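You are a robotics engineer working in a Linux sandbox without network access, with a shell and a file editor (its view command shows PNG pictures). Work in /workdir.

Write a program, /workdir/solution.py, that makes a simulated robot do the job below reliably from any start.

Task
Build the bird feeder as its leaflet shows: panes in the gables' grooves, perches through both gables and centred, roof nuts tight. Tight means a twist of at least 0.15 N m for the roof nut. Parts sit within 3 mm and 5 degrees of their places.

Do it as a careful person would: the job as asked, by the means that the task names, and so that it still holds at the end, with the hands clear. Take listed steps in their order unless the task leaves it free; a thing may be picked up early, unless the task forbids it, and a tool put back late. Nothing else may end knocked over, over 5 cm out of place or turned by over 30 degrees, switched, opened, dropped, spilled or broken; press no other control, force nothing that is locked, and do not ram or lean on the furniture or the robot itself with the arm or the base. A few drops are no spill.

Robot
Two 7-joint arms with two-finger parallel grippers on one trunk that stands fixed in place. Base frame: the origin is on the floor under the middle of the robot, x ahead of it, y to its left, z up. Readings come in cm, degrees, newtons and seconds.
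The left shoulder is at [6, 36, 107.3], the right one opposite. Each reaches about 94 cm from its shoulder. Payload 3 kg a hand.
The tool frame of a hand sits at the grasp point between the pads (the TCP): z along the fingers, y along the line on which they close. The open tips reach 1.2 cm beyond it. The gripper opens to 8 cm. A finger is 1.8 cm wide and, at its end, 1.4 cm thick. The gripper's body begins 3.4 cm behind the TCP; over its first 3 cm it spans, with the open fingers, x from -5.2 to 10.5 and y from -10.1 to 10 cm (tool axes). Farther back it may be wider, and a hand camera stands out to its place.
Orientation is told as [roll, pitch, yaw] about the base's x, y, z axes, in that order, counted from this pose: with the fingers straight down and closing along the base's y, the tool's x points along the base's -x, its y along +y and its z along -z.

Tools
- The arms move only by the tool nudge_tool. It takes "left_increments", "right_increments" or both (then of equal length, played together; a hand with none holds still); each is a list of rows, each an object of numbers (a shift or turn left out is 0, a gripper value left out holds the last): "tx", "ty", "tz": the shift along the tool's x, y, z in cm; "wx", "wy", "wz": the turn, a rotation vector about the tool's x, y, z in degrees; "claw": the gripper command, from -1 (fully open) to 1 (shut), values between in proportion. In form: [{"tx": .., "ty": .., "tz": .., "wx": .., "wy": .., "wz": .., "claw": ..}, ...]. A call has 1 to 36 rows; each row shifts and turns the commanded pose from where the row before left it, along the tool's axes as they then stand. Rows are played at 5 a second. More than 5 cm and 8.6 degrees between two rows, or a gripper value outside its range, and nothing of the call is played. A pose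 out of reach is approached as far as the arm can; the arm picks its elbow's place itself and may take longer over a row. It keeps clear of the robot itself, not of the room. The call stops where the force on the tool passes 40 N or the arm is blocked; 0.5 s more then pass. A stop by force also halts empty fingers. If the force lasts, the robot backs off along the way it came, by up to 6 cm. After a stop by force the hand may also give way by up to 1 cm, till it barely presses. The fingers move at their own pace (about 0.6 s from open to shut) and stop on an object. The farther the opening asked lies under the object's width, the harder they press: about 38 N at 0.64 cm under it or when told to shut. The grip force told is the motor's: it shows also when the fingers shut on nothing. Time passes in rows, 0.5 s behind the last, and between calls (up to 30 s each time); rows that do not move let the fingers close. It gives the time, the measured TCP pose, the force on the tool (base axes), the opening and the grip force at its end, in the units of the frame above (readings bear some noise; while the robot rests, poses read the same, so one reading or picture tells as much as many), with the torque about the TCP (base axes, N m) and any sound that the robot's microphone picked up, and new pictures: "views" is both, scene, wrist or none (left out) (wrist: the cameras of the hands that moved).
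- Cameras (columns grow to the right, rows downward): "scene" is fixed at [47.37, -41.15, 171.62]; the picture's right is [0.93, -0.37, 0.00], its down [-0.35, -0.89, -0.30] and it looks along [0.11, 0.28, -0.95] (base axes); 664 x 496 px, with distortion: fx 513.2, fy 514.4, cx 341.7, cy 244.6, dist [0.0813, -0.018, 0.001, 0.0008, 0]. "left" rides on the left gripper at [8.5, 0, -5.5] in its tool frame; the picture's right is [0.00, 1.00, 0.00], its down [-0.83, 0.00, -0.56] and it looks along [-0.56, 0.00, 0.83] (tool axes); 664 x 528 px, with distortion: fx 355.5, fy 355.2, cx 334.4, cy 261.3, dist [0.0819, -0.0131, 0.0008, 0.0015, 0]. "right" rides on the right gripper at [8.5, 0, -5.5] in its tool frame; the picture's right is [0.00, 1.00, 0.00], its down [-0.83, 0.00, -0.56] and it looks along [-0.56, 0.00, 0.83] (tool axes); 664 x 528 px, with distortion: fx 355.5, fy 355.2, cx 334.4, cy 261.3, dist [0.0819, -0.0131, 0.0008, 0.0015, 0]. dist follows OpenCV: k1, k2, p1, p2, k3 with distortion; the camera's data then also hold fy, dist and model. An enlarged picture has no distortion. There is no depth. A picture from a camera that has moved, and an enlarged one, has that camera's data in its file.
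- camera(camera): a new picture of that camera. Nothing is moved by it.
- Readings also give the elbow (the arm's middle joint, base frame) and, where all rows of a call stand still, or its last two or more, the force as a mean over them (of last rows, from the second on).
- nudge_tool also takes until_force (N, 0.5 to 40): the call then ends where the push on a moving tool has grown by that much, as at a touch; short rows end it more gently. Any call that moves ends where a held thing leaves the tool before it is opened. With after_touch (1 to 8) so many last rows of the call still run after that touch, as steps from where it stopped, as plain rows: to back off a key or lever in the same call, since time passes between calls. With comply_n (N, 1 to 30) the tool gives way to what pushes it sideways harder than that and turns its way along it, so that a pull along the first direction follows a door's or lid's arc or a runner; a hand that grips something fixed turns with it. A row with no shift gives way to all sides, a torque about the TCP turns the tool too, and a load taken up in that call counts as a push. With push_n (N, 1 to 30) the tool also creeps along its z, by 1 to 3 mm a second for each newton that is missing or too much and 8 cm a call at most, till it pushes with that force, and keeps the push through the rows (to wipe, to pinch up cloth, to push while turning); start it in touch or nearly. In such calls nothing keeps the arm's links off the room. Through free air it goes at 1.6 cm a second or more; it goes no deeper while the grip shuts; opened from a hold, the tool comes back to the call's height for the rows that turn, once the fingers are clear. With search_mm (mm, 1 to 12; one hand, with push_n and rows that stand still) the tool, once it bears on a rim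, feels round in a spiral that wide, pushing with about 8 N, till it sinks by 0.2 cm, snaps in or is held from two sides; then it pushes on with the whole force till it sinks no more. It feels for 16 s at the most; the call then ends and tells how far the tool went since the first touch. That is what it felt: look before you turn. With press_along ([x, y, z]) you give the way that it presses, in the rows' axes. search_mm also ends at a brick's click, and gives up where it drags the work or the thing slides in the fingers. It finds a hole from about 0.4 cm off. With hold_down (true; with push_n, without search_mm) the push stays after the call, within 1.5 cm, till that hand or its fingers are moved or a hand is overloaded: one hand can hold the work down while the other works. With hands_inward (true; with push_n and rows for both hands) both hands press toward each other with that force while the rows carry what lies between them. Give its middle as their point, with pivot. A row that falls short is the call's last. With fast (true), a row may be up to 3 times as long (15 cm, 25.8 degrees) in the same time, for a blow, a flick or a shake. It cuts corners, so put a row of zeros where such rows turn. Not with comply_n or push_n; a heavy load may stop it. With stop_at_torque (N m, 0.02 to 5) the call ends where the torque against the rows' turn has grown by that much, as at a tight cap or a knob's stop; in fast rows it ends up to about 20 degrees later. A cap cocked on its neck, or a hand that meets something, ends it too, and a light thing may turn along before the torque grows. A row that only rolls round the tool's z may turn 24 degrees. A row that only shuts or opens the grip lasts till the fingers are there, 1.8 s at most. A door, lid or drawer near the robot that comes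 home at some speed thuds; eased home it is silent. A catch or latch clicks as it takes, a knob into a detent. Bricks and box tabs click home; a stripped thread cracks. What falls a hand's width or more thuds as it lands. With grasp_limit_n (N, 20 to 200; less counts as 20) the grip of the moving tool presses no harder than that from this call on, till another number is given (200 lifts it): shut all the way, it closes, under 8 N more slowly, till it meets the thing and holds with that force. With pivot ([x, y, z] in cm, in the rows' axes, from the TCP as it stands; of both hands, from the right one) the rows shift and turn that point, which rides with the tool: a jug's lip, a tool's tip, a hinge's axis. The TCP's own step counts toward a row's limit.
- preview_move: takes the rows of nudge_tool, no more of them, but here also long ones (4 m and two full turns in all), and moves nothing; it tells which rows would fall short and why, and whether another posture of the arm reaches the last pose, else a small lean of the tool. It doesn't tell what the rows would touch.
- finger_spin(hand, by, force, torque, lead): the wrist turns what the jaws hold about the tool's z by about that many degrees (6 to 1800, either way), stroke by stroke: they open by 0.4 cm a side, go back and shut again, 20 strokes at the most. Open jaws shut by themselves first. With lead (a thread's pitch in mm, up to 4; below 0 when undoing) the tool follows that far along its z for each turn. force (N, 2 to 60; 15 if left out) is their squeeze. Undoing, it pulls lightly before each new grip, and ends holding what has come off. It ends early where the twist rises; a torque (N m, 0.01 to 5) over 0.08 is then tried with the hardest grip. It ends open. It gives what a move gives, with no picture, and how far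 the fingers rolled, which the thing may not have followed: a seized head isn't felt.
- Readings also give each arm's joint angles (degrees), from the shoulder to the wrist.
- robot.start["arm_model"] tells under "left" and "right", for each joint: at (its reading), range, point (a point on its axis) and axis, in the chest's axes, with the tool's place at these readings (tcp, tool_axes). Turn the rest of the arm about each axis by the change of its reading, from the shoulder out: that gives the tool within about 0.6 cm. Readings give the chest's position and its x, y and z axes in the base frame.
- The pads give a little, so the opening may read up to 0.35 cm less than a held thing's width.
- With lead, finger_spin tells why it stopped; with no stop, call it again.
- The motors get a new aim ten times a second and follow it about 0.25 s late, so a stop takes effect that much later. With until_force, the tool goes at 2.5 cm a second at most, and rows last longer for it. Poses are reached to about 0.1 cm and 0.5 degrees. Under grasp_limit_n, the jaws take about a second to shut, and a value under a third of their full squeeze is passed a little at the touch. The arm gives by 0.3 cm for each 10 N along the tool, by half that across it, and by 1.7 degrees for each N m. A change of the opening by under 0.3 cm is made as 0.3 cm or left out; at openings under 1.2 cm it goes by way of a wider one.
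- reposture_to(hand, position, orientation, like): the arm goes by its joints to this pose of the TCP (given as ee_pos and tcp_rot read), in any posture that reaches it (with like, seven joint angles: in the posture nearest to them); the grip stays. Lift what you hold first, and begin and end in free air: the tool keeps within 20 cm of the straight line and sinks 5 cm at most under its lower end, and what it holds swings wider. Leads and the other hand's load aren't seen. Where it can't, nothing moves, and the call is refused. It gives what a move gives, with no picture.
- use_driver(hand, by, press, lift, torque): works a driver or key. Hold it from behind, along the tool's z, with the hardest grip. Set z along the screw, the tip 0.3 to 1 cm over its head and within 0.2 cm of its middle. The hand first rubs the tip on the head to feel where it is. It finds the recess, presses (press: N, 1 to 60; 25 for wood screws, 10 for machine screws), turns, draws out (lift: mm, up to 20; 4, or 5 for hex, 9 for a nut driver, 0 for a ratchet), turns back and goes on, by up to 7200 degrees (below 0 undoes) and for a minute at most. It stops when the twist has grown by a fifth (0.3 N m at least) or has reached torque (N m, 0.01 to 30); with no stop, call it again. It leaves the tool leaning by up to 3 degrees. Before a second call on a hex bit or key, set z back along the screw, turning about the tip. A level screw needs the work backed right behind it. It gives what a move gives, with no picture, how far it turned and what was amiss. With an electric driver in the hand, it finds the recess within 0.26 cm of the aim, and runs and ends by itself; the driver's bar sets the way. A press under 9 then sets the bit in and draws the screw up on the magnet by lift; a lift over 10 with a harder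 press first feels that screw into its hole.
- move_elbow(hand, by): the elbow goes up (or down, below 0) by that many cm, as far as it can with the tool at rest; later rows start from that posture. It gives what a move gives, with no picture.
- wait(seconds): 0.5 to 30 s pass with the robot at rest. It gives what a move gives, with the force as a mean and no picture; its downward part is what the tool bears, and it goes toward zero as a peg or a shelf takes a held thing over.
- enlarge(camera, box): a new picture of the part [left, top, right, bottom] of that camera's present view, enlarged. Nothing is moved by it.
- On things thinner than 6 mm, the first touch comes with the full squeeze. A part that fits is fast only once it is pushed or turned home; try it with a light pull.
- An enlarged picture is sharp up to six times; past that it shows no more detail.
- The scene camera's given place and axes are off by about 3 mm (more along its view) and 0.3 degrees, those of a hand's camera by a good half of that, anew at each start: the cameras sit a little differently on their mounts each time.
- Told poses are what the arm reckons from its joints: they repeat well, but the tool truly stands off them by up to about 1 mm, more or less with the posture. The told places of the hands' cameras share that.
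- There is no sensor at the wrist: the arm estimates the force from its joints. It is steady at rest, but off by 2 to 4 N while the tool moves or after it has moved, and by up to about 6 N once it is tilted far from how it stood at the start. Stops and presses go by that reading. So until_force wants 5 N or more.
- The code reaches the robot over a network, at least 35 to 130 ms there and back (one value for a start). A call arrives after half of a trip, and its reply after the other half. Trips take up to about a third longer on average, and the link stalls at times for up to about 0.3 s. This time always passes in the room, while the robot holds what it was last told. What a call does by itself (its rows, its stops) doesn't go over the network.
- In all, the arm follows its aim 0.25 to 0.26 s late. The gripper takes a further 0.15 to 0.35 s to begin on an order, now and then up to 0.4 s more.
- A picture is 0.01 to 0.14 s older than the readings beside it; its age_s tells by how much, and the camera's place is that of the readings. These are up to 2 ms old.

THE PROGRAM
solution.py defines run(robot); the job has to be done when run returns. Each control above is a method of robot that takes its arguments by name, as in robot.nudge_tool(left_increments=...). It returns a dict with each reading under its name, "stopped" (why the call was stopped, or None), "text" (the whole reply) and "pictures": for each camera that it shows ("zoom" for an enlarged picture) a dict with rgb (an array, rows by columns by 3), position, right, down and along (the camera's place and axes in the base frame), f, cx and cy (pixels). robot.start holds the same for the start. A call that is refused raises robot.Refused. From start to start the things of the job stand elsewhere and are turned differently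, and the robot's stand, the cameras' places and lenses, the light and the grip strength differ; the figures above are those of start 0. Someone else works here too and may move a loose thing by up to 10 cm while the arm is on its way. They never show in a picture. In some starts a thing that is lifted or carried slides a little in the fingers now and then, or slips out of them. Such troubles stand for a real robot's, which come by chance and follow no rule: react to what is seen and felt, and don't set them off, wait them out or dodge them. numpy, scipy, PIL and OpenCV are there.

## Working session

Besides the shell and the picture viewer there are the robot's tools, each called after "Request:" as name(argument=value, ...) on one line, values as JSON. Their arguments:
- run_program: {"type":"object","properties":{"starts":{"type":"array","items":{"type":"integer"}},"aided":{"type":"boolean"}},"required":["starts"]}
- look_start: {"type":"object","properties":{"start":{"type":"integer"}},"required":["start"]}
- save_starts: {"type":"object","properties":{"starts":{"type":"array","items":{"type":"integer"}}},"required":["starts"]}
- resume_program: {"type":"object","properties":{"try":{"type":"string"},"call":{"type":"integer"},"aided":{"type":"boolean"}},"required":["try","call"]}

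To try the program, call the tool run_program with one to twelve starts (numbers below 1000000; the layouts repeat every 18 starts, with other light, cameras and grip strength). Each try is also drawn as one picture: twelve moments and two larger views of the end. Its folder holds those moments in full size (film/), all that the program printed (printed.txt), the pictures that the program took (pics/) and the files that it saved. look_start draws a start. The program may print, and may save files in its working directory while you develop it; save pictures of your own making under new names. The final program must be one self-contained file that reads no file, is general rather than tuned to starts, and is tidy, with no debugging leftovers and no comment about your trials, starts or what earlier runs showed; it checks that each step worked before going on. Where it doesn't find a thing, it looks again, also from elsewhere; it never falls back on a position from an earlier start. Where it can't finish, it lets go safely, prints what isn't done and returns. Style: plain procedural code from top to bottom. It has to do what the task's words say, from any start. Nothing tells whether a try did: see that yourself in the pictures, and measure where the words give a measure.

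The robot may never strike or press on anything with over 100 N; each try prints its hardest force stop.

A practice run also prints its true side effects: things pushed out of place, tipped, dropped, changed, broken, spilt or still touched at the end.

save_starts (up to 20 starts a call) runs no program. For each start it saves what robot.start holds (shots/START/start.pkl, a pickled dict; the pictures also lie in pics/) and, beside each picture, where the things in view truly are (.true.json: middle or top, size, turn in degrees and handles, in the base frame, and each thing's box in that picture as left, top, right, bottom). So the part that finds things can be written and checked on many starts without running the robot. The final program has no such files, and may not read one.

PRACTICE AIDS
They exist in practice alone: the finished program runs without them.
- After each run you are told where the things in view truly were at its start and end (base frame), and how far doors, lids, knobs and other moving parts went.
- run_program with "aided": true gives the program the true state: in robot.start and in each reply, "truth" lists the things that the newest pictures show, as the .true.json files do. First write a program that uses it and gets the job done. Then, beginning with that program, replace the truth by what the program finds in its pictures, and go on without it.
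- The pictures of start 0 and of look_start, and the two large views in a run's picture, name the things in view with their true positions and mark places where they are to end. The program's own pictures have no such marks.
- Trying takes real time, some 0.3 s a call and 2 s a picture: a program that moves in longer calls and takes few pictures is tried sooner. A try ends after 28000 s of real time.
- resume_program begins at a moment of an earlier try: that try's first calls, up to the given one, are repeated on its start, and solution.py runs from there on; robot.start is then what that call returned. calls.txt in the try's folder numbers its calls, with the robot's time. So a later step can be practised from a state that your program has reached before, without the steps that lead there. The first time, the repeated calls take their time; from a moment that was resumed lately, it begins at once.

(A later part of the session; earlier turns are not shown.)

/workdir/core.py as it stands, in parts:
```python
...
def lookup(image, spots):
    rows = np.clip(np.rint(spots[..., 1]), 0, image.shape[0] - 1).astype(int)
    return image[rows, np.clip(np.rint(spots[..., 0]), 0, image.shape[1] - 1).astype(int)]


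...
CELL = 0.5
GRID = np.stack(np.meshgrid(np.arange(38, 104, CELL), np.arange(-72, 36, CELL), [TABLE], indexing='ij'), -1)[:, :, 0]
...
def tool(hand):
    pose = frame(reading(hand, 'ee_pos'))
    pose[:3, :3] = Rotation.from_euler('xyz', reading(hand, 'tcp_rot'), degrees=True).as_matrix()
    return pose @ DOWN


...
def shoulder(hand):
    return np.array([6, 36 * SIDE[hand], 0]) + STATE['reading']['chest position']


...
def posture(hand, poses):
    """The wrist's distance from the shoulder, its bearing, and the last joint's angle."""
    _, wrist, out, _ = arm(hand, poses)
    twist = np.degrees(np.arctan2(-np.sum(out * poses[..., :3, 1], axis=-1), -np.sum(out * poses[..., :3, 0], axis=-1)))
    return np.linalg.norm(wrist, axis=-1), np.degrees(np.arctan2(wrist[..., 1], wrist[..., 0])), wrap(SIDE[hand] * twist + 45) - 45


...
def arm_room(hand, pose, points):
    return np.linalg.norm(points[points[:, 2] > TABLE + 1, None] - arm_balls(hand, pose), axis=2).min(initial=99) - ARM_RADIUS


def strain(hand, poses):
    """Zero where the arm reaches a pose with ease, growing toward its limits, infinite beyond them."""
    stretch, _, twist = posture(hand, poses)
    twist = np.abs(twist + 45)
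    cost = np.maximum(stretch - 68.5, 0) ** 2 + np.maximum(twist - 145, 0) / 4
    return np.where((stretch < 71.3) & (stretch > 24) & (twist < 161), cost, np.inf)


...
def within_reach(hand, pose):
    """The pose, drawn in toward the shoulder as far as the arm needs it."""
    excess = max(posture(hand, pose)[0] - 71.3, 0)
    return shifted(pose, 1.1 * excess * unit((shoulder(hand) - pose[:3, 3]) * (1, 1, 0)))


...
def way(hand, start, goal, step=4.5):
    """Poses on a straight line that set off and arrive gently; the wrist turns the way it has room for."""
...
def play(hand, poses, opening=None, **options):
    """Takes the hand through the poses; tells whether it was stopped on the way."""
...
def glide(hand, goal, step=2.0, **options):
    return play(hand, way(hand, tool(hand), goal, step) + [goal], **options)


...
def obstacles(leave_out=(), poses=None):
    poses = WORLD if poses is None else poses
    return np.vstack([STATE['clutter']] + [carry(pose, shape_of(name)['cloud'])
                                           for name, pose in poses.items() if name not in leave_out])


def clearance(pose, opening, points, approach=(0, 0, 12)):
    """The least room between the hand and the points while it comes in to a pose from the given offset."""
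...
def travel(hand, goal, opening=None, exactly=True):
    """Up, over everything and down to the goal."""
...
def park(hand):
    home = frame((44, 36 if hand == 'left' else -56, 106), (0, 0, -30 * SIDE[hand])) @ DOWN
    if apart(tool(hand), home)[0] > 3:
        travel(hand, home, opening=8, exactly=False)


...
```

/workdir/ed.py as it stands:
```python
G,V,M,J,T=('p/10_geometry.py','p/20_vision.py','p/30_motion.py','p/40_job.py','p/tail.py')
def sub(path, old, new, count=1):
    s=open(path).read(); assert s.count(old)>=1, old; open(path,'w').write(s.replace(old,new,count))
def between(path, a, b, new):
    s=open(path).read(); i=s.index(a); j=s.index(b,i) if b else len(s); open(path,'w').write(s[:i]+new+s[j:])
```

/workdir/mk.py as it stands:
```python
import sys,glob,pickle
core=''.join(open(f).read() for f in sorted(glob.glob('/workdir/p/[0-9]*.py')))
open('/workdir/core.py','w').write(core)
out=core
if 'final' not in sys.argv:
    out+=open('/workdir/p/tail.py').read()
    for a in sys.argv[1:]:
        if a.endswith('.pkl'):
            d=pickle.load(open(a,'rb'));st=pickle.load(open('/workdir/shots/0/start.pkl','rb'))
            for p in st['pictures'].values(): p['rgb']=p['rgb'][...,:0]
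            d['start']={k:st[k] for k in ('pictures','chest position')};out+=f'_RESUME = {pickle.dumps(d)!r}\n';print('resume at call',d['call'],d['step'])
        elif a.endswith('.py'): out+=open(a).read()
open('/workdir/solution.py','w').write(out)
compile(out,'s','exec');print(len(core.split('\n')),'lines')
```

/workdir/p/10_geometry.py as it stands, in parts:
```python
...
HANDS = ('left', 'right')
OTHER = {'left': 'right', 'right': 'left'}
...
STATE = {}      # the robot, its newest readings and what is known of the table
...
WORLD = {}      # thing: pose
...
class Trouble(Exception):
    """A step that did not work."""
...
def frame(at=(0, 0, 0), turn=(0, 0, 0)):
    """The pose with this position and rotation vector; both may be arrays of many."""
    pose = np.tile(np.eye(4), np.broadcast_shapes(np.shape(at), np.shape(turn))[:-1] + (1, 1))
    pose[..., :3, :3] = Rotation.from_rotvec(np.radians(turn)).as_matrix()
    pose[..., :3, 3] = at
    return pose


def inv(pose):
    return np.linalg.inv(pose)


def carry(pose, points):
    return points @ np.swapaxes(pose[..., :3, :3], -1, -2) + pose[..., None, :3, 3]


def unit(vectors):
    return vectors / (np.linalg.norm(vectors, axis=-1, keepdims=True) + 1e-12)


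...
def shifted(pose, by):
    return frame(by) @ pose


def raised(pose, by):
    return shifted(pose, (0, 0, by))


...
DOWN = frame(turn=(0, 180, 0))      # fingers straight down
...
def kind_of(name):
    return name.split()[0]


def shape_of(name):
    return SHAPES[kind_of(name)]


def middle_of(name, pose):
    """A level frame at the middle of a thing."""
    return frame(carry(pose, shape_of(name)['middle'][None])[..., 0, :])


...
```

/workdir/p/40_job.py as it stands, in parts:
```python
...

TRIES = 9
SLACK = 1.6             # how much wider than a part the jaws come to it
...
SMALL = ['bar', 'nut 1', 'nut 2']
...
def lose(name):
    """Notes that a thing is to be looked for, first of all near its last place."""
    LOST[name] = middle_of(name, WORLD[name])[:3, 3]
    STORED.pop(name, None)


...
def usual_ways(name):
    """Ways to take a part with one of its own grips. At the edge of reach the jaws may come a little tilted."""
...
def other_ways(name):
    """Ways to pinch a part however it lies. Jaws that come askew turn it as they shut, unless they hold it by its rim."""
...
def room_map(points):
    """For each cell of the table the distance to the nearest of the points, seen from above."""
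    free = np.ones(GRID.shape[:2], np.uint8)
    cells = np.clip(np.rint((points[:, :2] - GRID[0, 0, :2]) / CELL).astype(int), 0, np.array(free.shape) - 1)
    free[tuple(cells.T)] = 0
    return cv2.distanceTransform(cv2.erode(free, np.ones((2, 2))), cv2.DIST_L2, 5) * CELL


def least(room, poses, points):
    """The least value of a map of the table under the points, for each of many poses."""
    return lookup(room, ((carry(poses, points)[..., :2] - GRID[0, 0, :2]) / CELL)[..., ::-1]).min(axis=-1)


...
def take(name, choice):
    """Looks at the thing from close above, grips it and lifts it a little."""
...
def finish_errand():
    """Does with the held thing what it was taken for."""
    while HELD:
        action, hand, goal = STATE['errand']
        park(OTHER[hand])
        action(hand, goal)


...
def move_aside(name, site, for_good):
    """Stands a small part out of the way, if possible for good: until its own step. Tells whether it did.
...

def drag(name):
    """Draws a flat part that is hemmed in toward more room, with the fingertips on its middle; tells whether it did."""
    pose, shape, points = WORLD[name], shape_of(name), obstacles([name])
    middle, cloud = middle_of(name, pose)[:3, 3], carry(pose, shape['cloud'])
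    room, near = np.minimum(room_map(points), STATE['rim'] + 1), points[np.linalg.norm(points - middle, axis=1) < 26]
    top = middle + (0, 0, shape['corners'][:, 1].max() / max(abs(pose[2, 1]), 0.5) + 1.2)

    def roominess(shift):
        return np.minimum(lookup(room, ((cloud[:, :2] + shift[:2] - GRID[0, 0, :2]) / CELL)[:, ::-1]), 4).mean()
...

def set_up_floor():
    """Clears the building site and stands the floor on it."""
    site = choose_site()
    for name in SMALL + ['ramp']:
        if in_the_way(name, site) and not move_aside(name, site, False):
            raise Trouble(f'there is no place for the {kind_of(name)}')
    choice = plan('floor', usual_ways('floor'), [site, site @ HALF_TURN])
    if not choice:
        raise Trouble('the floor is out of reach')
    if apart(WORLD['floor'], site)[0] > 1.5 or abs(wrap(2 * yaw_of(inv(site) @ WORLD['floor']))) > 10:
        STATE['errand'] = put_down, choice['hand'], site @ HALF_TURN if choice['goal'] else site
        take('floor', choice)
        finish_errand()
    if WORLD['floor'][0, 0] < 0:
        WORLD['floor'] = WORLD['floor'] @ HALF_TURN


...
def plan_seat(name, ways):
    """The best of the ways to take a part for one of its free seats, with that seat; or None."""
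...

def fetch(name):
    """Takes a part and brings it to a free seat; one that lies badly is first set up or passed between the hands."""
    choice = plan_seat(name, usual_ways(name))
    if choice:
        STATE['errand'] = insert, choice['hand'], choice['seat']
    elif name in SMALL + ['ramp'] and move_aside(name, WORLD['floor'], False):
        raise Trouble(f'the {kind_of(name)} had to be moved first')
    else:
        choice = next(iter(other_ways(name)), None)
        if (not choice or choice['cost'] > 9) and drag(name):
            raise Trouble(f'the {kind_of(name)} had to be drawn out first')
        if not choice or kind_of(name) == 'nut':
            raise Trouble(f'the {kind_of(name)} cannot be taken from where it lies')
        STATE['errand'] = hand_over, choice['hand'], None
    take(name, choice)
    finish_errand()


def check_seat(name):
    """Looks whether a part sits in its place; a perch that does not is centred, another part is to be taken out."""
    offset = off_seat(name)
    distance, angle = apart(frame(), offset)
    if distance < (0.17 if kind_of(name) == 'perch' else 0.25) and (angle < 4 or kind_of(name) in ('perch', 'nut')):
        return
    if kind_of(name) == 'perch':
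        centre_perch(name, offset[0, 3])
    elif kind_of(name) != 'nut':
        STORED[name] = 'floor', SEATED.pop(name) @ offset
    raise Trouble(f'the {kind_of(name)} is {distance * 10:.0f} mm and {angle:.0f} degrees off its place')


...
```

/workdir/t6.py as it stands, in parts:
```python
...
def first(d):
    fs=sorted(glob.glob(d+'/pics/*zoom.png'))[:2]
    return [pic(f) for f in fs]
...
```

View /workdir/pics/v.jpg

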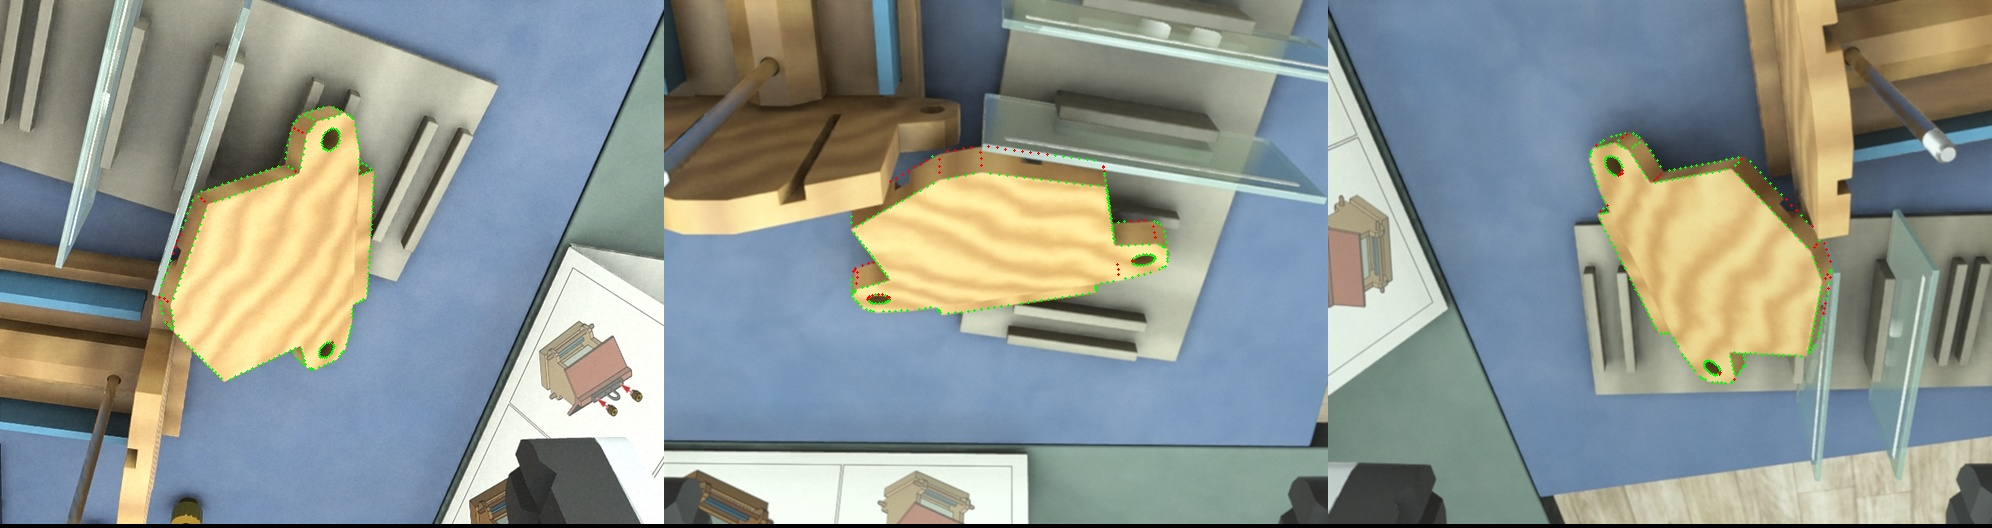

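```bash
cd /workdir && python - <<'E'
from ed import *
between(J,"def drag(name)","def set_up_floor",'''def ways_out(name):
    """Shifts over the table that would give a part more room and bring it within reach, the best first."""
    pose, shape, points = WORLD[name], shape_of(name), obstacles([name])
    middle, cloud = middle_of(name, pose), carry(pose, shape['cloud'])
    room, near = np.minimum(room_map(points), STATE['rim'] + 1), points[np.linalg.norm(points - middle[:3, 3], axis=1) < 24]

    def gain(shift):
        stretch = min(posture(hand, shifted(middle, shift) @ DOWN)[0] for hand in HANDS)
        around = lookup(room, ((cloud[:, :2] + shift[:2] - GRID[0, 0, :2]) / CELL)[:, ::-1])
        return np.minimum(around, 4).mean() - max(stretch - 66, 0) / 5 - np.linalg.norm(shift) / 50

    def sunk(shift):
        local = carry(inv(shifted(pose, shift)), near)
        return np.sum((local @ shape['hull'][:, :3].T + shape['hull'][:, 3]).max(axis=1) < -0.15)

    shifts, now, stuck = [], gain(np.zeros(3)), sunk(np.zeros(3))
    for direction in frame(turn=np.outer(range(0, 360, 10), (0, 0, 1)))[:, :3, 0]:
        for shift in np.outer(np.arange(0.5, 14, 0.5), direction):
            if sunk(shift) > stuck + 4 or least(STATE['rim'], shifted(middle, shift), np.zeros((1, 3))) < 3.5:
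                break
            shifts += [shift] * int(gain(shift) > now + 0.15)
    return sorted(shifts, key=gain, reverse=True)


def drag(name):
    """Draws a part that is hemmed in toward more room, with the fingertips pressed on it; tells whether it did."""
    cloud, points = carry(WORLD[name], shape_of(name)['cloud']), obstacles([name])
    near, starts = points[np.linalg.norm(points - cloud.mean(axis=0), axis=1) < 30], []
    for x, hand, lean, yaw in itertools.product((0, -2.5, 2.5), HANDS, (0, 15, 30, 45), range(0, 360, 30)):
        spot = cloud.mean(axis=0) + x * WORLD[name][:3, 0]
        top = max(cloud, key=lambda point: point[2] - 3 * np.linalg.norm(point[:2] - spot[:2]))
        outward = np.cross((0, 0, -1), unit((top - shoulder(hand)) * (1, 1, 0)))
        start = frame(top, lean * outward) @ frame(turn=(0, 0, yaw)) @ DOWN @ frame((0, 0, -1.2 - lean / 60))
        cost = strain(hand, start) + abs(x) + lean / 10
        if cost < 15 and clearance(start, 0, near) > 0.3 and arm_room(hand, start, points) > 0:
            starts.append((cost, hand, start))
    for shift, (_, hand, start) in itertools.product(ways_out(name)[:80:2], sorted(starts, key=lambda entry: entry[0])[:30]):
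        end = shifted(start, shift)
        if strain(hand, end) < 8 and clearance(end, 0, near, -shift) > 0.3 and arm_room(hand, end, points) > 0:
            park(OTHER[hand])
            travel(hand, within_reach(hand, raised(start, 3)), opening=0)
            play(hand, [raised(start, height) for height in np.arange(2.8, -1, -0.2)], until_force=6)
            glide(hand, shifted(tool(hand), shift), 0.4, push_n=7, press_along=list(-start[2, :3]))
            glide(hand, within_reach(hand, raised(tool(hand), 6)))
            WORLD[name] = shifted(WORLD[name], shift)
            lose(name)
            return True
    return False


''')
between(J,"def fetch(name)","def check_seat",'''def fetch(name):
    """Takes a part and brings it to a free seat; one that lies badly is first freed, set up or passed between the hands."""
    choice = plan_seat(name, usual_ways(name))
    if not choice and name in SMALL + ['ramp'] and move_aside(name, WORLD['floor'], False):
        raise Trouble(f'the {kind_of(name)} had to be set up first')
    if not choice:
        ways = other_ways(name) if kind_of(name) != 'nut' else []
        choice = plan_seat(name, [way for way in ways if way['cost'] < ways[0]['cost'] + 3]) or next(iter(ways), None)
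        if (not ways or ways[0]['cost'] > 9) and drag(name):
            raise Trouble(f'the {kind_of(name)} had to be drawn out first')
    if not choice:
        raise Trouble(f'the {kind_of(name)} cannot be taken from where it lies')
    STATE['errand'] = (insert, choice['hand'], choice['seat']) if 'seat' in choice else (hand_over, choice['hand'], None)
    take(name, choice)
    finish_errand()


''')
sub(J,"TRIES = 9","TRIES = 12")
sub(J,"around = lookup(room,","spare = lookup(room,");sub(J,"np.minimum(around, 4)","np.minimum(spare, 4)")
E
cat > xd.py <<'E'
_DROP = {'pane 1': 0.3, 'pane 2': 0.42}
_COUNT = 3
E
ls runs/035_start88/state_slip*; python mk.py runs/035_start88/state_slip303.pkl xd.py
```

```text
runs/035_start88/state_slip131.pkl
runs/035_start88/state_slip182.pkl
runs/035_start88/state_slip250.pkl
runs/035_start88/state_slip303.pkl
resume at call 303 gable 2
1853 lines
```

Request:
resume_program(try="035_start88", call=303)

```text
start 88: the program ran to its end; ended at 1067 s after 61 calls; force stops 0; side effects: none; picture: runs/036_start88/film.png
truly, at the start (base frame, cm): feeder floor middle [84.1, -20.6, 82.3], turned -113.0 degrees; gable middle [80.9, 2.2, 80.6], turned -9.0 degrees; seed fence middle [62.4, 5.1, 76.2], turned -99.0 degrees; window pane middle [71.0, 3.7, 78.1], turned -99.0 degrees; perch middle [62.1, -47.2, 75.6], turned -85.0 degrees; gable middle [86.8, 1.3, 80.6], turned -9.0 degrees; seed fence middle [66.6, 4.4, 76.2], turned -99.0 degrees; window pane middle [75.5, 3.0, 78.1], turned -99.0 degrees; perch middle [66.3, -46.8, 75.6], turned -85.0 degrees; seed ramp middle [73.5, -44.1, 75.0], turned -68.0 degrees; roof middle [86.9, -42.1, 76.6], turned -90.0 degrees; hanger bar middle [63.0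, -22.9, 76.0], turned -112.0 degrees; roof nut middle [72.5, -21.8, 74.9], turned -14.0 degrees; roof nut middle [71.8, -30.0, 74.9], turned -81.0 degrees; dowel rest middle [64.2, -47.0, 74.8], turned -85.0 degrees; apricot jam jar middle [68.5, -63.0, 77.3], turned -86.0 degrees
truly, at the end (base frame, cm): feeder floor middle [68.0, -12.1, 82.3], turned 0.0 degrees; gable middle [74.8, -12.1, 80.8], turned 0.0 degrees; seed fence middle [68.0, -7.5, 76.4], turned 0.0 degrees; window pane middle [71.1, 3.8, 78.1], turned -99.0 degrees; perch middle [62.1, -47.2, 75.6], turned -85.0 degrees; gable middle [81.2, -6.8, 76.0], turned -17.0 degrees; seed fence middle [67.6, -16.7, 77.0], turned 0.0 degrees; window pane middle [75.6, 3.1, 78.1], turned -99.0 degrees; perch middle [66.3, -46.8, 75.6], turned -85.0 degrees; seed ramp middle [68.0, -12.1, 77.0], turned 0.0 degrees; roof middle [86.9, -42.1, 76.6], turned -90.0 degrees; hanger bar middle [64.0, -27.8, 76.0], turned -90.0 degrees; roof nut middle [78.0, -26.0, 74.9], turned -62.0 degrees; roof nut middle [71.8, -30.0, 74.9], turned -81.0 degrees; dowel rest middle [64.2, -47.0, 74.8], turned -85.0 degrees; apricot jam jar middle [68.5, -63.0, 77.3], turned -86.0 degrees
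[922s c316] FIND gable 2 [86.82  1.19] -> (array([86.18, -3.81]), 121)
[922s c316] ! dragged False gable 2 [0. 0. 0.]
the gable cannot be taken from where it lies; trying again
[947s c322] ! dragged False gable 2 [0. 0. 0.]
the gable cannot be taken from where it lies; trying again
[959s c326] ! dragged False gable 2 [0. 0. 0.]
the gable cannot be taken from where it lies; trying again
[970s c330] ! dragged False gable 2 [0. 0. 0.]
the gable cannot be taken from where it lies; trying again
[981s c334] ! dragged False gable 2 [0. 0. 0.]
the gable cannot be taken from where it lies; trying again
[991s c338] ! dragged False gable 2 [0. 0. 0.]
the gable cannot be taken from where it lies; trying again
[1001s c342] ! dragged False gable 2 [0. 0. 0.]
the gable cannot be taken from where it lies; trying again
[1012s c346] ! dragged False gable 2 [0. 0. 0.]
the gable cannot be taken from where it lies; trying again
[1022s c350] ! dragged False gable 2 [0. 0. 0.]
the gable cannot be taken from where it lies; trying again
[1031s c354] ! dragged False gable 2 [0. 0. 0.]
the gable cannot be taken from where it lies; trying again
[1042s c358] ! dragged False gable 2 [0. 0. 0.]
the gable cannot be taken from where it lies; trying again
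[1053s c362] ! dragged False gable 2 [0. 0. 0.]
Not done ['gable 2', 'pane 1', 'pane 2']
cpu 105 end [1067s c364]
```

```bash
cd /workdir && wc -l p/*.py && cat mk.py && cat xd.py && cat ed.py && cat off.py && ls runs | tail -20
```

```text
   311 p/10_geometry.py
   366 p/20_vision.py
   237 p/30_motion.py
   938 p/40_job.py
   141 p/tail.py
  1993 total
import sys,glob,pickle
core=''.join(open(f).read() for f in sorted(glob.glob('/workdir/p/[0-9]*.py')))
open('/workdir/core.py','w').write(core)
out=core
if 'final' not in sys.argv:
    out+=open('/workdir/p/tail.py').read()
    for a in sys.argv[1:]:
        if a.endswith('.pkl'):
            d=pickle.load(open(a,'rb'));st=pickle.load(open('/workdir/shots/0/start.pkl','rb'))
            for p in st['pictures'].values(): p['rgb']=p['rgb'][...,:0]
            d['start']={k:st[k] for k in ('pictures','chest position')};out+=f'_RESUME = {pickle.dumps(d)!r}\n';print('resume at call',d['call'],d['step'])
        elif a.endswith('.py'): out+=open(a).read()
open('/workdir/solution.py','w').write(out)
compile(out,'s','exec');print(len(core.split('\n')),'lines')
_DROP = {'pane 1': 0.3, 'pane 2': 0.42}
_COUNT = 3
G,V,M,J,T=('p/10_geometry.py','p/20_vision.py','p/30_motion.py','p/40_job.py','p/tail.py')
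def sub(path, old, new, count=1):
    s=open(path).read(); assert s.count(old)>=1, old; open(path,'w').write(s.replace(old,new,count))
def between(path, a, b, new):
    s=open(path).read(); i=s.index(a); j=s.index(b,i) if b else len(s); open(path,'w').write(s[:i]+new+s[j:])
# offline helper: load a state checkpoint into core
import pickle, numpy as np, importlib, core
from core import *
np.set_printoptions(precision=2, suppress=True, linewidth=200)
def load(path):
    d=pickle.load(open(path,'rb')); st=pickle.load(open('/workdir/shots/0/start.pkl','rb'))
    STATE.clear();STATE.update(d['STATE'],reading=st)
    for k in ('MOUNT','WORLD','SEATED','HELD','STORED','TINT','GAPS','LOST','BEFORE'):
        getattr(core,k).clear(); getattr(core,k).update(d.get(k,{}))
    return d
def load_fit(path):
    pics,bodies,start=pickle.load(open(path,'rb'))
    for p in pics: p['smooth']=cv2.GaussianBlur(p['rgb'].astype(np.float32),(0,0),0.9)
    return pics,bodies,start
def load_drop(path):
    d=load(path)
    for k in ('before','after'):
        for p in d[k]: p['smooth']=cv2.GaussianBlur(p['rgb'].astype(np.float32),(0,0),0.9)
        d[k]=[with_colours(dict(p,hand=p['station'][0])) for p in d[k]]
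    return d
023_start53
024_start58
024_start65
024_start70
024_start71
025_start71
026_start71
027_start71
028_start71
029_start71
030_start72
030_start80
030_start82
030_start88
031_start72
032_start72
033_start72
034_start72
035_start88
036_start88
```

```bash
cd /workdir && cat p/10_geometry.py
```

```text
"""Builds the bird feeder of the leaflet.

Things are found by fitting their edges to the pictures of the hand cameras. One hand carries a part to
just before its seat, the other hand's camera measures it against the feeder, and it is slid home under a
force limit and checked. Lengths are in cm, angles in degrees, poses are 4 x 4 matrices in the base frame.
"""
import contextlib
import itertools

import cv2
import numpy as np
from scipy.spatial import ConvexHull
from scipy.spatial.transform import Rotation

TABLE = 74.0
HANDS = ('left', 'right')
OTHER = {'left': 'right', 'right': 'left'}
SIDE = {'left': 1, 'right': -1}
RANDOM = np.random.default_rng(0)

STATE = {}      # the robot, its newest readings and what is known of the table
MOUNT = {}      # hand: correction of its camera's pose
TINT = {}       # hand: the table's colour in its camera
BEFORE = {}     # place of an overview: its picture from when all things were last found
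WORLD = {}      # thing: pose
HELD = {}       # hand: (thing, its pose in the tool frame)
LOST = {}       # part that slipped from the fingers, or was disturbed: where it was at that moment
MISSED = {}     # part: the poses of the tool at which it could not be gripped
GAPS = {}       # hand: the least and the greatest opening at which it holds what it should
SEATED = {}     # part: its pose in the frame of the feeder's floor
STORED = {}     # part that rides on a thing but is not seated: (that thing, its pose in that thing's frame)


class Trouble(Exception):
    """A step that did not work."""


# ---------------------------------------------------------------- geometry

def frame(at=(0, 0, 0), turn=(0, 0, 0)):
    """The pose with this position and rotation vector; both may be arrays of many."""
    pose = np.tile(np.eye(4), np.broadcast_shapes(np.shape(at), np.shape(turn))[:-1] + (1, 1))
    pose[..., :3, :3] = Rotation.from_rotvec(np.radians(turn)).as_matrix()
    pose[..., :3, 3] = at
    return pose


def inv(pose):
    return np.linalg.inv(pose)


def carry(pose, points):
    return points @ np.swapaxes(pose[..., :3, :3], -1, -2) + pose[..., None, :3, 3]


def unit(vectors):
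    return vectors / (np.linalg.norm(vectors, axis=-1, keepdims=True) + 1e-12)


def rotation_of(pose):
    return np.degrees(Rotation.from_matrix(pose[:3, :3]).as_rotvec())


def yaw_of(pose):
    return np.degrees(np.arctan2(pose[1, 0], pose[0, 0]))


def wrap(angle):
    return (angle + 180) % 360 - 180


def shifted(pose, by):
    return frame(by) @ pose


def raised(pose, by):
    return shifted(pose, (0, 0, by))


def apart(a, b):
    """Distance and angle between two poses."""
    return np.linalg.norm(a[:3, 3] - b[:3, 3]), np.linalg.norm(rotation_of(inv(a) @ b))


DOWN = frame(turn=(0, 180, 0))      # fingers straight down
HALF_TURN = frame(turn=(0, 0, 180))


# ---------------------------------------------------------------- shapes
# An edge sample is a row of: point, direction, and the signed radius by which a round thing's outline
# stands off its axis. A solid is the list of corners of a convex piece.

def line(a, b, radius=0.0, end_radius=None):
    a, b = np.array(a, float), np.array(b, float)
    count = max(3, int(np.linalg.norm(b - a) / 0.35))
    part = (np.arange(count)[:, None] + 1) / (count + 1)
    radii = radius + part * (0 if end_radius is None else end_radius - radius)
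    return np.hstack([a + (b - a) * part, np.tile(unit(b - a), (count, 1)), radii])


def outline(corners):
    return np.vstack([line(a, b) for a, b in zip(corners, corners[1:] + corners[:1])])


def oblong(x0, x1, y0, y1, z):
    return outline([(x0, y0, z), (x1, y0, z), (x1, y1, z), (x0, y1, z)])


def ring(centre, axis, radius, count=20):
    angle = np.linspace(0, 2 * np.pi, count, endpoint=False)[:, None]
    u, v = np.eye(3)[(axis + 1) % 3], np.eye(3)[(axis + 2) % 3]
    return np.hstack([centre + radius * (np.cos(angle) * u + np.sin(angle) * v),
                      np.cos(angle) * v - np.sin(angle) * u, 0 * angle])


def round_sides(a, b, radius, end_radius=None):
    end_radius = radius if end_radius is None else end_radius
    return np.vstack([line(a, b, radius, end_radius), line(a, b, -radius, -end_radius)])


def cylinder(a, b, radius):
    axis = int(np.argmax(np.abs(np.subtract(b, a))))
    return np.vstack([ring(a, axis, radius, 10)[:, :3], ring(b, axis, radius, 10)[:, :3]])


def prism(profile, axis, half):
    """The corners of a profile that is drawn out along an axis, one face after the other."""
    return np.array([np.insert(np.array(p, float), axis, end) for end in (-half, half) for p in profile])


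def block(x0, x1, y0, y1, z0, z1):
    return prism([(y0, z0), (y1, z0), (y1, z1), (y0, z1)], 0, (x1 - x0) / 2) + ((x0 + x1) / 2, 0, 0)


def prism_edges(corners):
    near, far = (list(face) for face in np.split(corners, 2))
    return np.vstack([outline(near), outline(far)] + [line(a, b) for a, b in zip(near, far)])


def mirrored(half):
    return half + [(-a, b) for a, b in half[::-1]]


def surface(corners, step=0.6):
    """Points all over a convex solid."""
    points = []
    for a, b, c in corners[ConvexHull(corners).simplices]:
        count = int(max(np.linalg.norm(b - a), np.linalg.norm(c - a), np.linalg.norm(c - b)) / step * 2) + 1
        i, j = np.triu_indices(count + 1)
        points.append(a + np.outer(i, b - a) / count + np.outer(count - j, c - a) / count)
    points = np.vstack(points)
    return np.vstack([corners, points[np.unique(np.round(points / step), axis=0, return_index=True)[1]]])


def faces(corners):
    """The planes that bound a convex solid."""
    return np.unique(np.round(ConvexHull(corners).equations, 5), axis=0)


def shape(edges, solids):
    corners = np.vstack(solids)
    return {'edges': np.vstack(edges), 'corners': corners, 'middle': (corners.min(axis=0) + corners.max(axis=0)) / 2,
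            'faces': [faces(s) for s in solids], 'hull': faces(corners),
            'cloud': np.vstack([surface(s) for s in solids])}


def floor_shape():
    solids = [block(-8.5, 8.5, -5.7, 5.7, 0, 2)]
    edges = [prism_edges(solids[0])]
    for s in (-1, 1):
        edges += [oblong(6.15 * s, 7.45 * s, -4.05, 4.05, 2), oblong(-5.55, 5.55, 4.25 * s, 4.95 * s, 2),
                  round_sides((ROD_X * s, 0, 2), (ROD_X * s, 0, ROD_TOP - 0.1), 0.3),
                  ring((ROD_X * s, 0, ROD_TOP), 2, 0.2, 10)]
        solids.append(cylinder((ROD_X * s, 0, 2), (ROD_X * s, 0, ROD_TOP - 0.1), 0.29))
    return shape(edges, solids)


def ramp_shape():
    solid = prism(mirrored([(1.7, 0), (1.7, 1), (0.6, 2)]), 0, 6)
    return shape([prism_edges(solid)] + [ring((x, 0, 2), 2, 0.38) for x in (-ROD_X, ROD_X)], [solid])


def fence_shape():
    solid = block(-5.5, 5.5, -0.3, 0.3, 0.08, 3.2)
    return shape([prism_edges(solid)], [solid])


def gable_shape():
    ear = [(5.2, 1.1), (7, 1.5), (7.5, 2.1), (7.5, 3.7), (7, 4.3), (5.2, 4.7)]
    edges = [prism_edges(prism(mirrored([(4, 0.08), (4, 1.1)] + ear + [(5.2, 9.55), (0.8, 11.9)]), 1, 0.6))]
    solids = [prism(mirrored([(5.2, 1.1), (5.2, 9.55), (0.8, 11.9)]), 1, 0.6), block(-4, 4, -0.6, 0.6, 0.08, 1.1)]
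    for s in (-1, 1):
        solids.append(prism([(s * x, z) for x, z in ear], 1, 0.6))
        edges += [ring((6.4 * s, y, 2.9), 1, 0.53) for y in (-0.6, 0.6)]
        edges += [line((x * s, 0.6, 3.5), (x * s, 0.6, 10)) for x in (2.4, 2.8)]
    return shape(edges, solids)


def pane_shape():
    solid = prism(mirrored([(6.4, 0), (6.6, 0.28), (6.6, 7)]), 1, 0.15)
    stripes = [line((-5.8, y, z), (5.8, y, z))[::2] for y in (-0.16, 0.16) for z in (5.9, 6.23)]
    return shape([prism_edges(solid)] + stripes, [solid])


def perch_shape():
    edges = [round_sides((-9, 0, 0), (9, 0, 0), 0.45)]
    solid = [cylinder((-9, 0, 0), (9, 0, 0), 0.44), cylinder((-9.5, 0, 0), (9.5, 0, 0), 0.29)]
    for s in (-1, 1):
        edges += [round_sides((9 * s, 0, 0), (9.5 * s, 0, 0), 0.45, 0.3), ring((9.5 * s, 0, 0), 0, 0.3)]
    return shape(edges, [np.vstack(solid)])


def roof_shape():
    half = [(0.9, 3.17), (7.06, 0), (7.38, 0.48), (0.9, 3.96), (0.9, 5.2)]
    solids = [block(-9.5, 9.5, -0.9, 0.9, 3.17, 5.2)]
    solids += [prism([(s * y, z) for y, z in half[:4]], 0, 9.5) for s in (-1, 1)]
    holes = [ring((x, 0, 5.2), 2, 0.38) for x in (-ROD_X, ROD_X)]
    return shape([prism_edges(prism(mirrored(half), 0, 9.5))] + holes, solids)


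def bar_shape():
    solids = [block(-5.5, 5.5, -0.8, 0.8, 0, 0.8), cylinder((-1.1, 0, 3.7), (1.1, 0, 3.7), 0.3)]
    edges = [prism_edges(solids[0])]
    for s in (-1, 1):
        edges += [ring((ROD_X * s, 0, 0.8), 2, 0.39), round_sides((1.1 * s, 0, 0.9), (1.1 * s, 0, 2.8), 0.3)]
        solids.append(cylinder((1.1 * s, 0, 0.8), (1.1 * s, 0, 3.7), 0.29))
    return shape(edges, solids)


def nut_shape():
    edges = [ring((0, 0, 1.9), 2, 1.05, 48), ring((0, 0, 1.9), 2, 0.335), ring((0, 0, 0.6), 2, 1.1, 24),
             ring((0, 0, 0), 2, 0.73), round_sides((0, 0, 0.6), (0, 0, 1.8), 1.1),
             round_sides((0, 0, 0), (0, 0, 0.6), 0.73)]
    return shape(edges, [cylinder((0, 0, 0.6), (0, 0, 1.9), 1.08), cylinder((0, 0, 0), (0, 0, 0.6), 0.72)])


def rack_shape():
    solids = [block(-13.95, 13.95, -6, 6, 0, 0.6)]
    edges = [prism_edges(solids[0])]
    for (name, x), s in itertools.product(RACK_SLOTS.items(), (-1, 1)):
        half, top = {'fence': (0.37, 1.7), 'pane': (0.2, 3.1), 'gable': (0.68, 1.7)}[name.split()[0]]
        solids.append(block(x + s * half, x + s * (half + 0.55), -3.52, 3.52, 0.6, top))
        edges.append(oblong(x + s * half, x + s * (half + 0.55), -3.52, 3.52, top)[::2])
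    return shape(edges, solids)


def rest_shape():
    solids = [block(x - 0.6, x + 0.6, y0, y1, 0, 1.7) for x in (-6, 6)
              for y0, y1 in ((-3.4, -2.6), (-1.6, 1.6), (2.6, 3.4))] + [block(-5.4, 5.4, -0.6, 0.6, 0, 0.5)]
    return shape([prism_edges(s) for s in solids], solids)


ROD_X, ROD_TOP = 4.4, 16.57
RACK_SLOTS = {'fence 1': -12.42, 'fence 2': -8.22, 'pane 1': -3.71, 'pane 2': 0.92, 'gable 1': 6.36, 'gable 2': 12.3}
SHAPES = {'floor': floor_shape(), 'ramp': ramp_shape(), 'fence': fence_shape(), 'gable': gable_shape(),
          'pane': pane_shape(), 'perch': perch_shape(), 'roof': roof_shape(), 'bar': bar_shape(),
          'nut': nut_shape(), 'rack': rack_shape(), 'rest': rest_shape()}


def kind_of(name):
    return name.split()[0]


def shape_of(name):
    return SHAPES[kind_of(name)]


def middle_of(name, pose):
    """A level frame at the middle of a thing."""
    return frame(carry(pose, shape_of(name)['middle'][None])[..., 0, :])


def lowest(name, pose):
    return carry(pose, shape_of(name)['corners'])[..., 2].min(axis=-1) - TABLE


def at_rest(name, pose):
    """The pose with a round part turned to keep its y level, and laid on the table exactly if it nearly lies there."""
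    axis = {'perch': 0, 'nut': 2}.get(kind_of(name))
    if axis is not None and abs(pose[2, axis]) < 0.97:
        spin = np.arctan2(-pose[2, 1], pose[2, 2]) if axis == 0 else np.arctan2(pose[2, 1], pose[2, 0])
        pose = pose @ frame(turn=np.degrees(spin) * np.eye(3)[axis])
    down = min(shape_of(name)['hull'][:, :3] @ pose[:3, :3].T, key=lambda normal: normal[2])
    pivot = middle_of(name, pose)
    level = pivot @ frame(turn=np.degrees(np.cross(down, (0, 0, -1)))) @ inv(pivot) @ pose
    near = apart(pose, level)[1] < (8 if kind_of(name) == 'nut' else 1.8) and abs(lowest(name, level)) < 0.25
    return raised(level, -lowest(name, level)) if near else pose


def hand_boxes(opening):
    """The hand as boxes (x0, x1, y0, y1, z0, z1) in the tool frame: fingers, body, wrist, then the camera."""
    y = opening / 2
    return np.array([(-0.9, 0.9, y, y + 1.45, -0.9, 1.2), (-0.9, 0.9, -y - 1.45, -y, -0.9, 1.2),
                     (-1.1, 1.1, y + 0.5, y + 2.7, -3.4, -0.9), (-1.1, 1.1, -y - 2.7, -y - 0.5, -3.4, -0.9),
                     (-1.8, 1.8, -9.75, 9.75, -3.9, -3.4), (-1.9, 1.9, -10.3, 10.3, -5.5, -3.9),
                     (-2.3, 2.3, -10.3, 10.3, -7.5, -5.5), (-3.2, 3.2, -10.3, 10.3, -15, -7.5),
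                     (-4.5, 4.5, -3.2, 3.2, -24, -10.3), (-5.2, -2.9, -1.6, 1.6, -8.2, -4.6),
                     (3, 7.6, -0.5, 0.5, -9.5, -6.6), (7.5, 10.7, -1.2, 1.2, -8.4, -5)])


ARM_RADIUS = 6.5
CAMERA_AT = np.array([8.5, 0, -5.5])
CAMERA_TILT = 34.2


def hand_points(opening, step):
    return np.vstack([surface(block(*box), step) for box in hand_boxes(opening)])


HAND_POINTS = np.vstack([hand_points(1, 1.4), hand_points(8, 1.4)])
```

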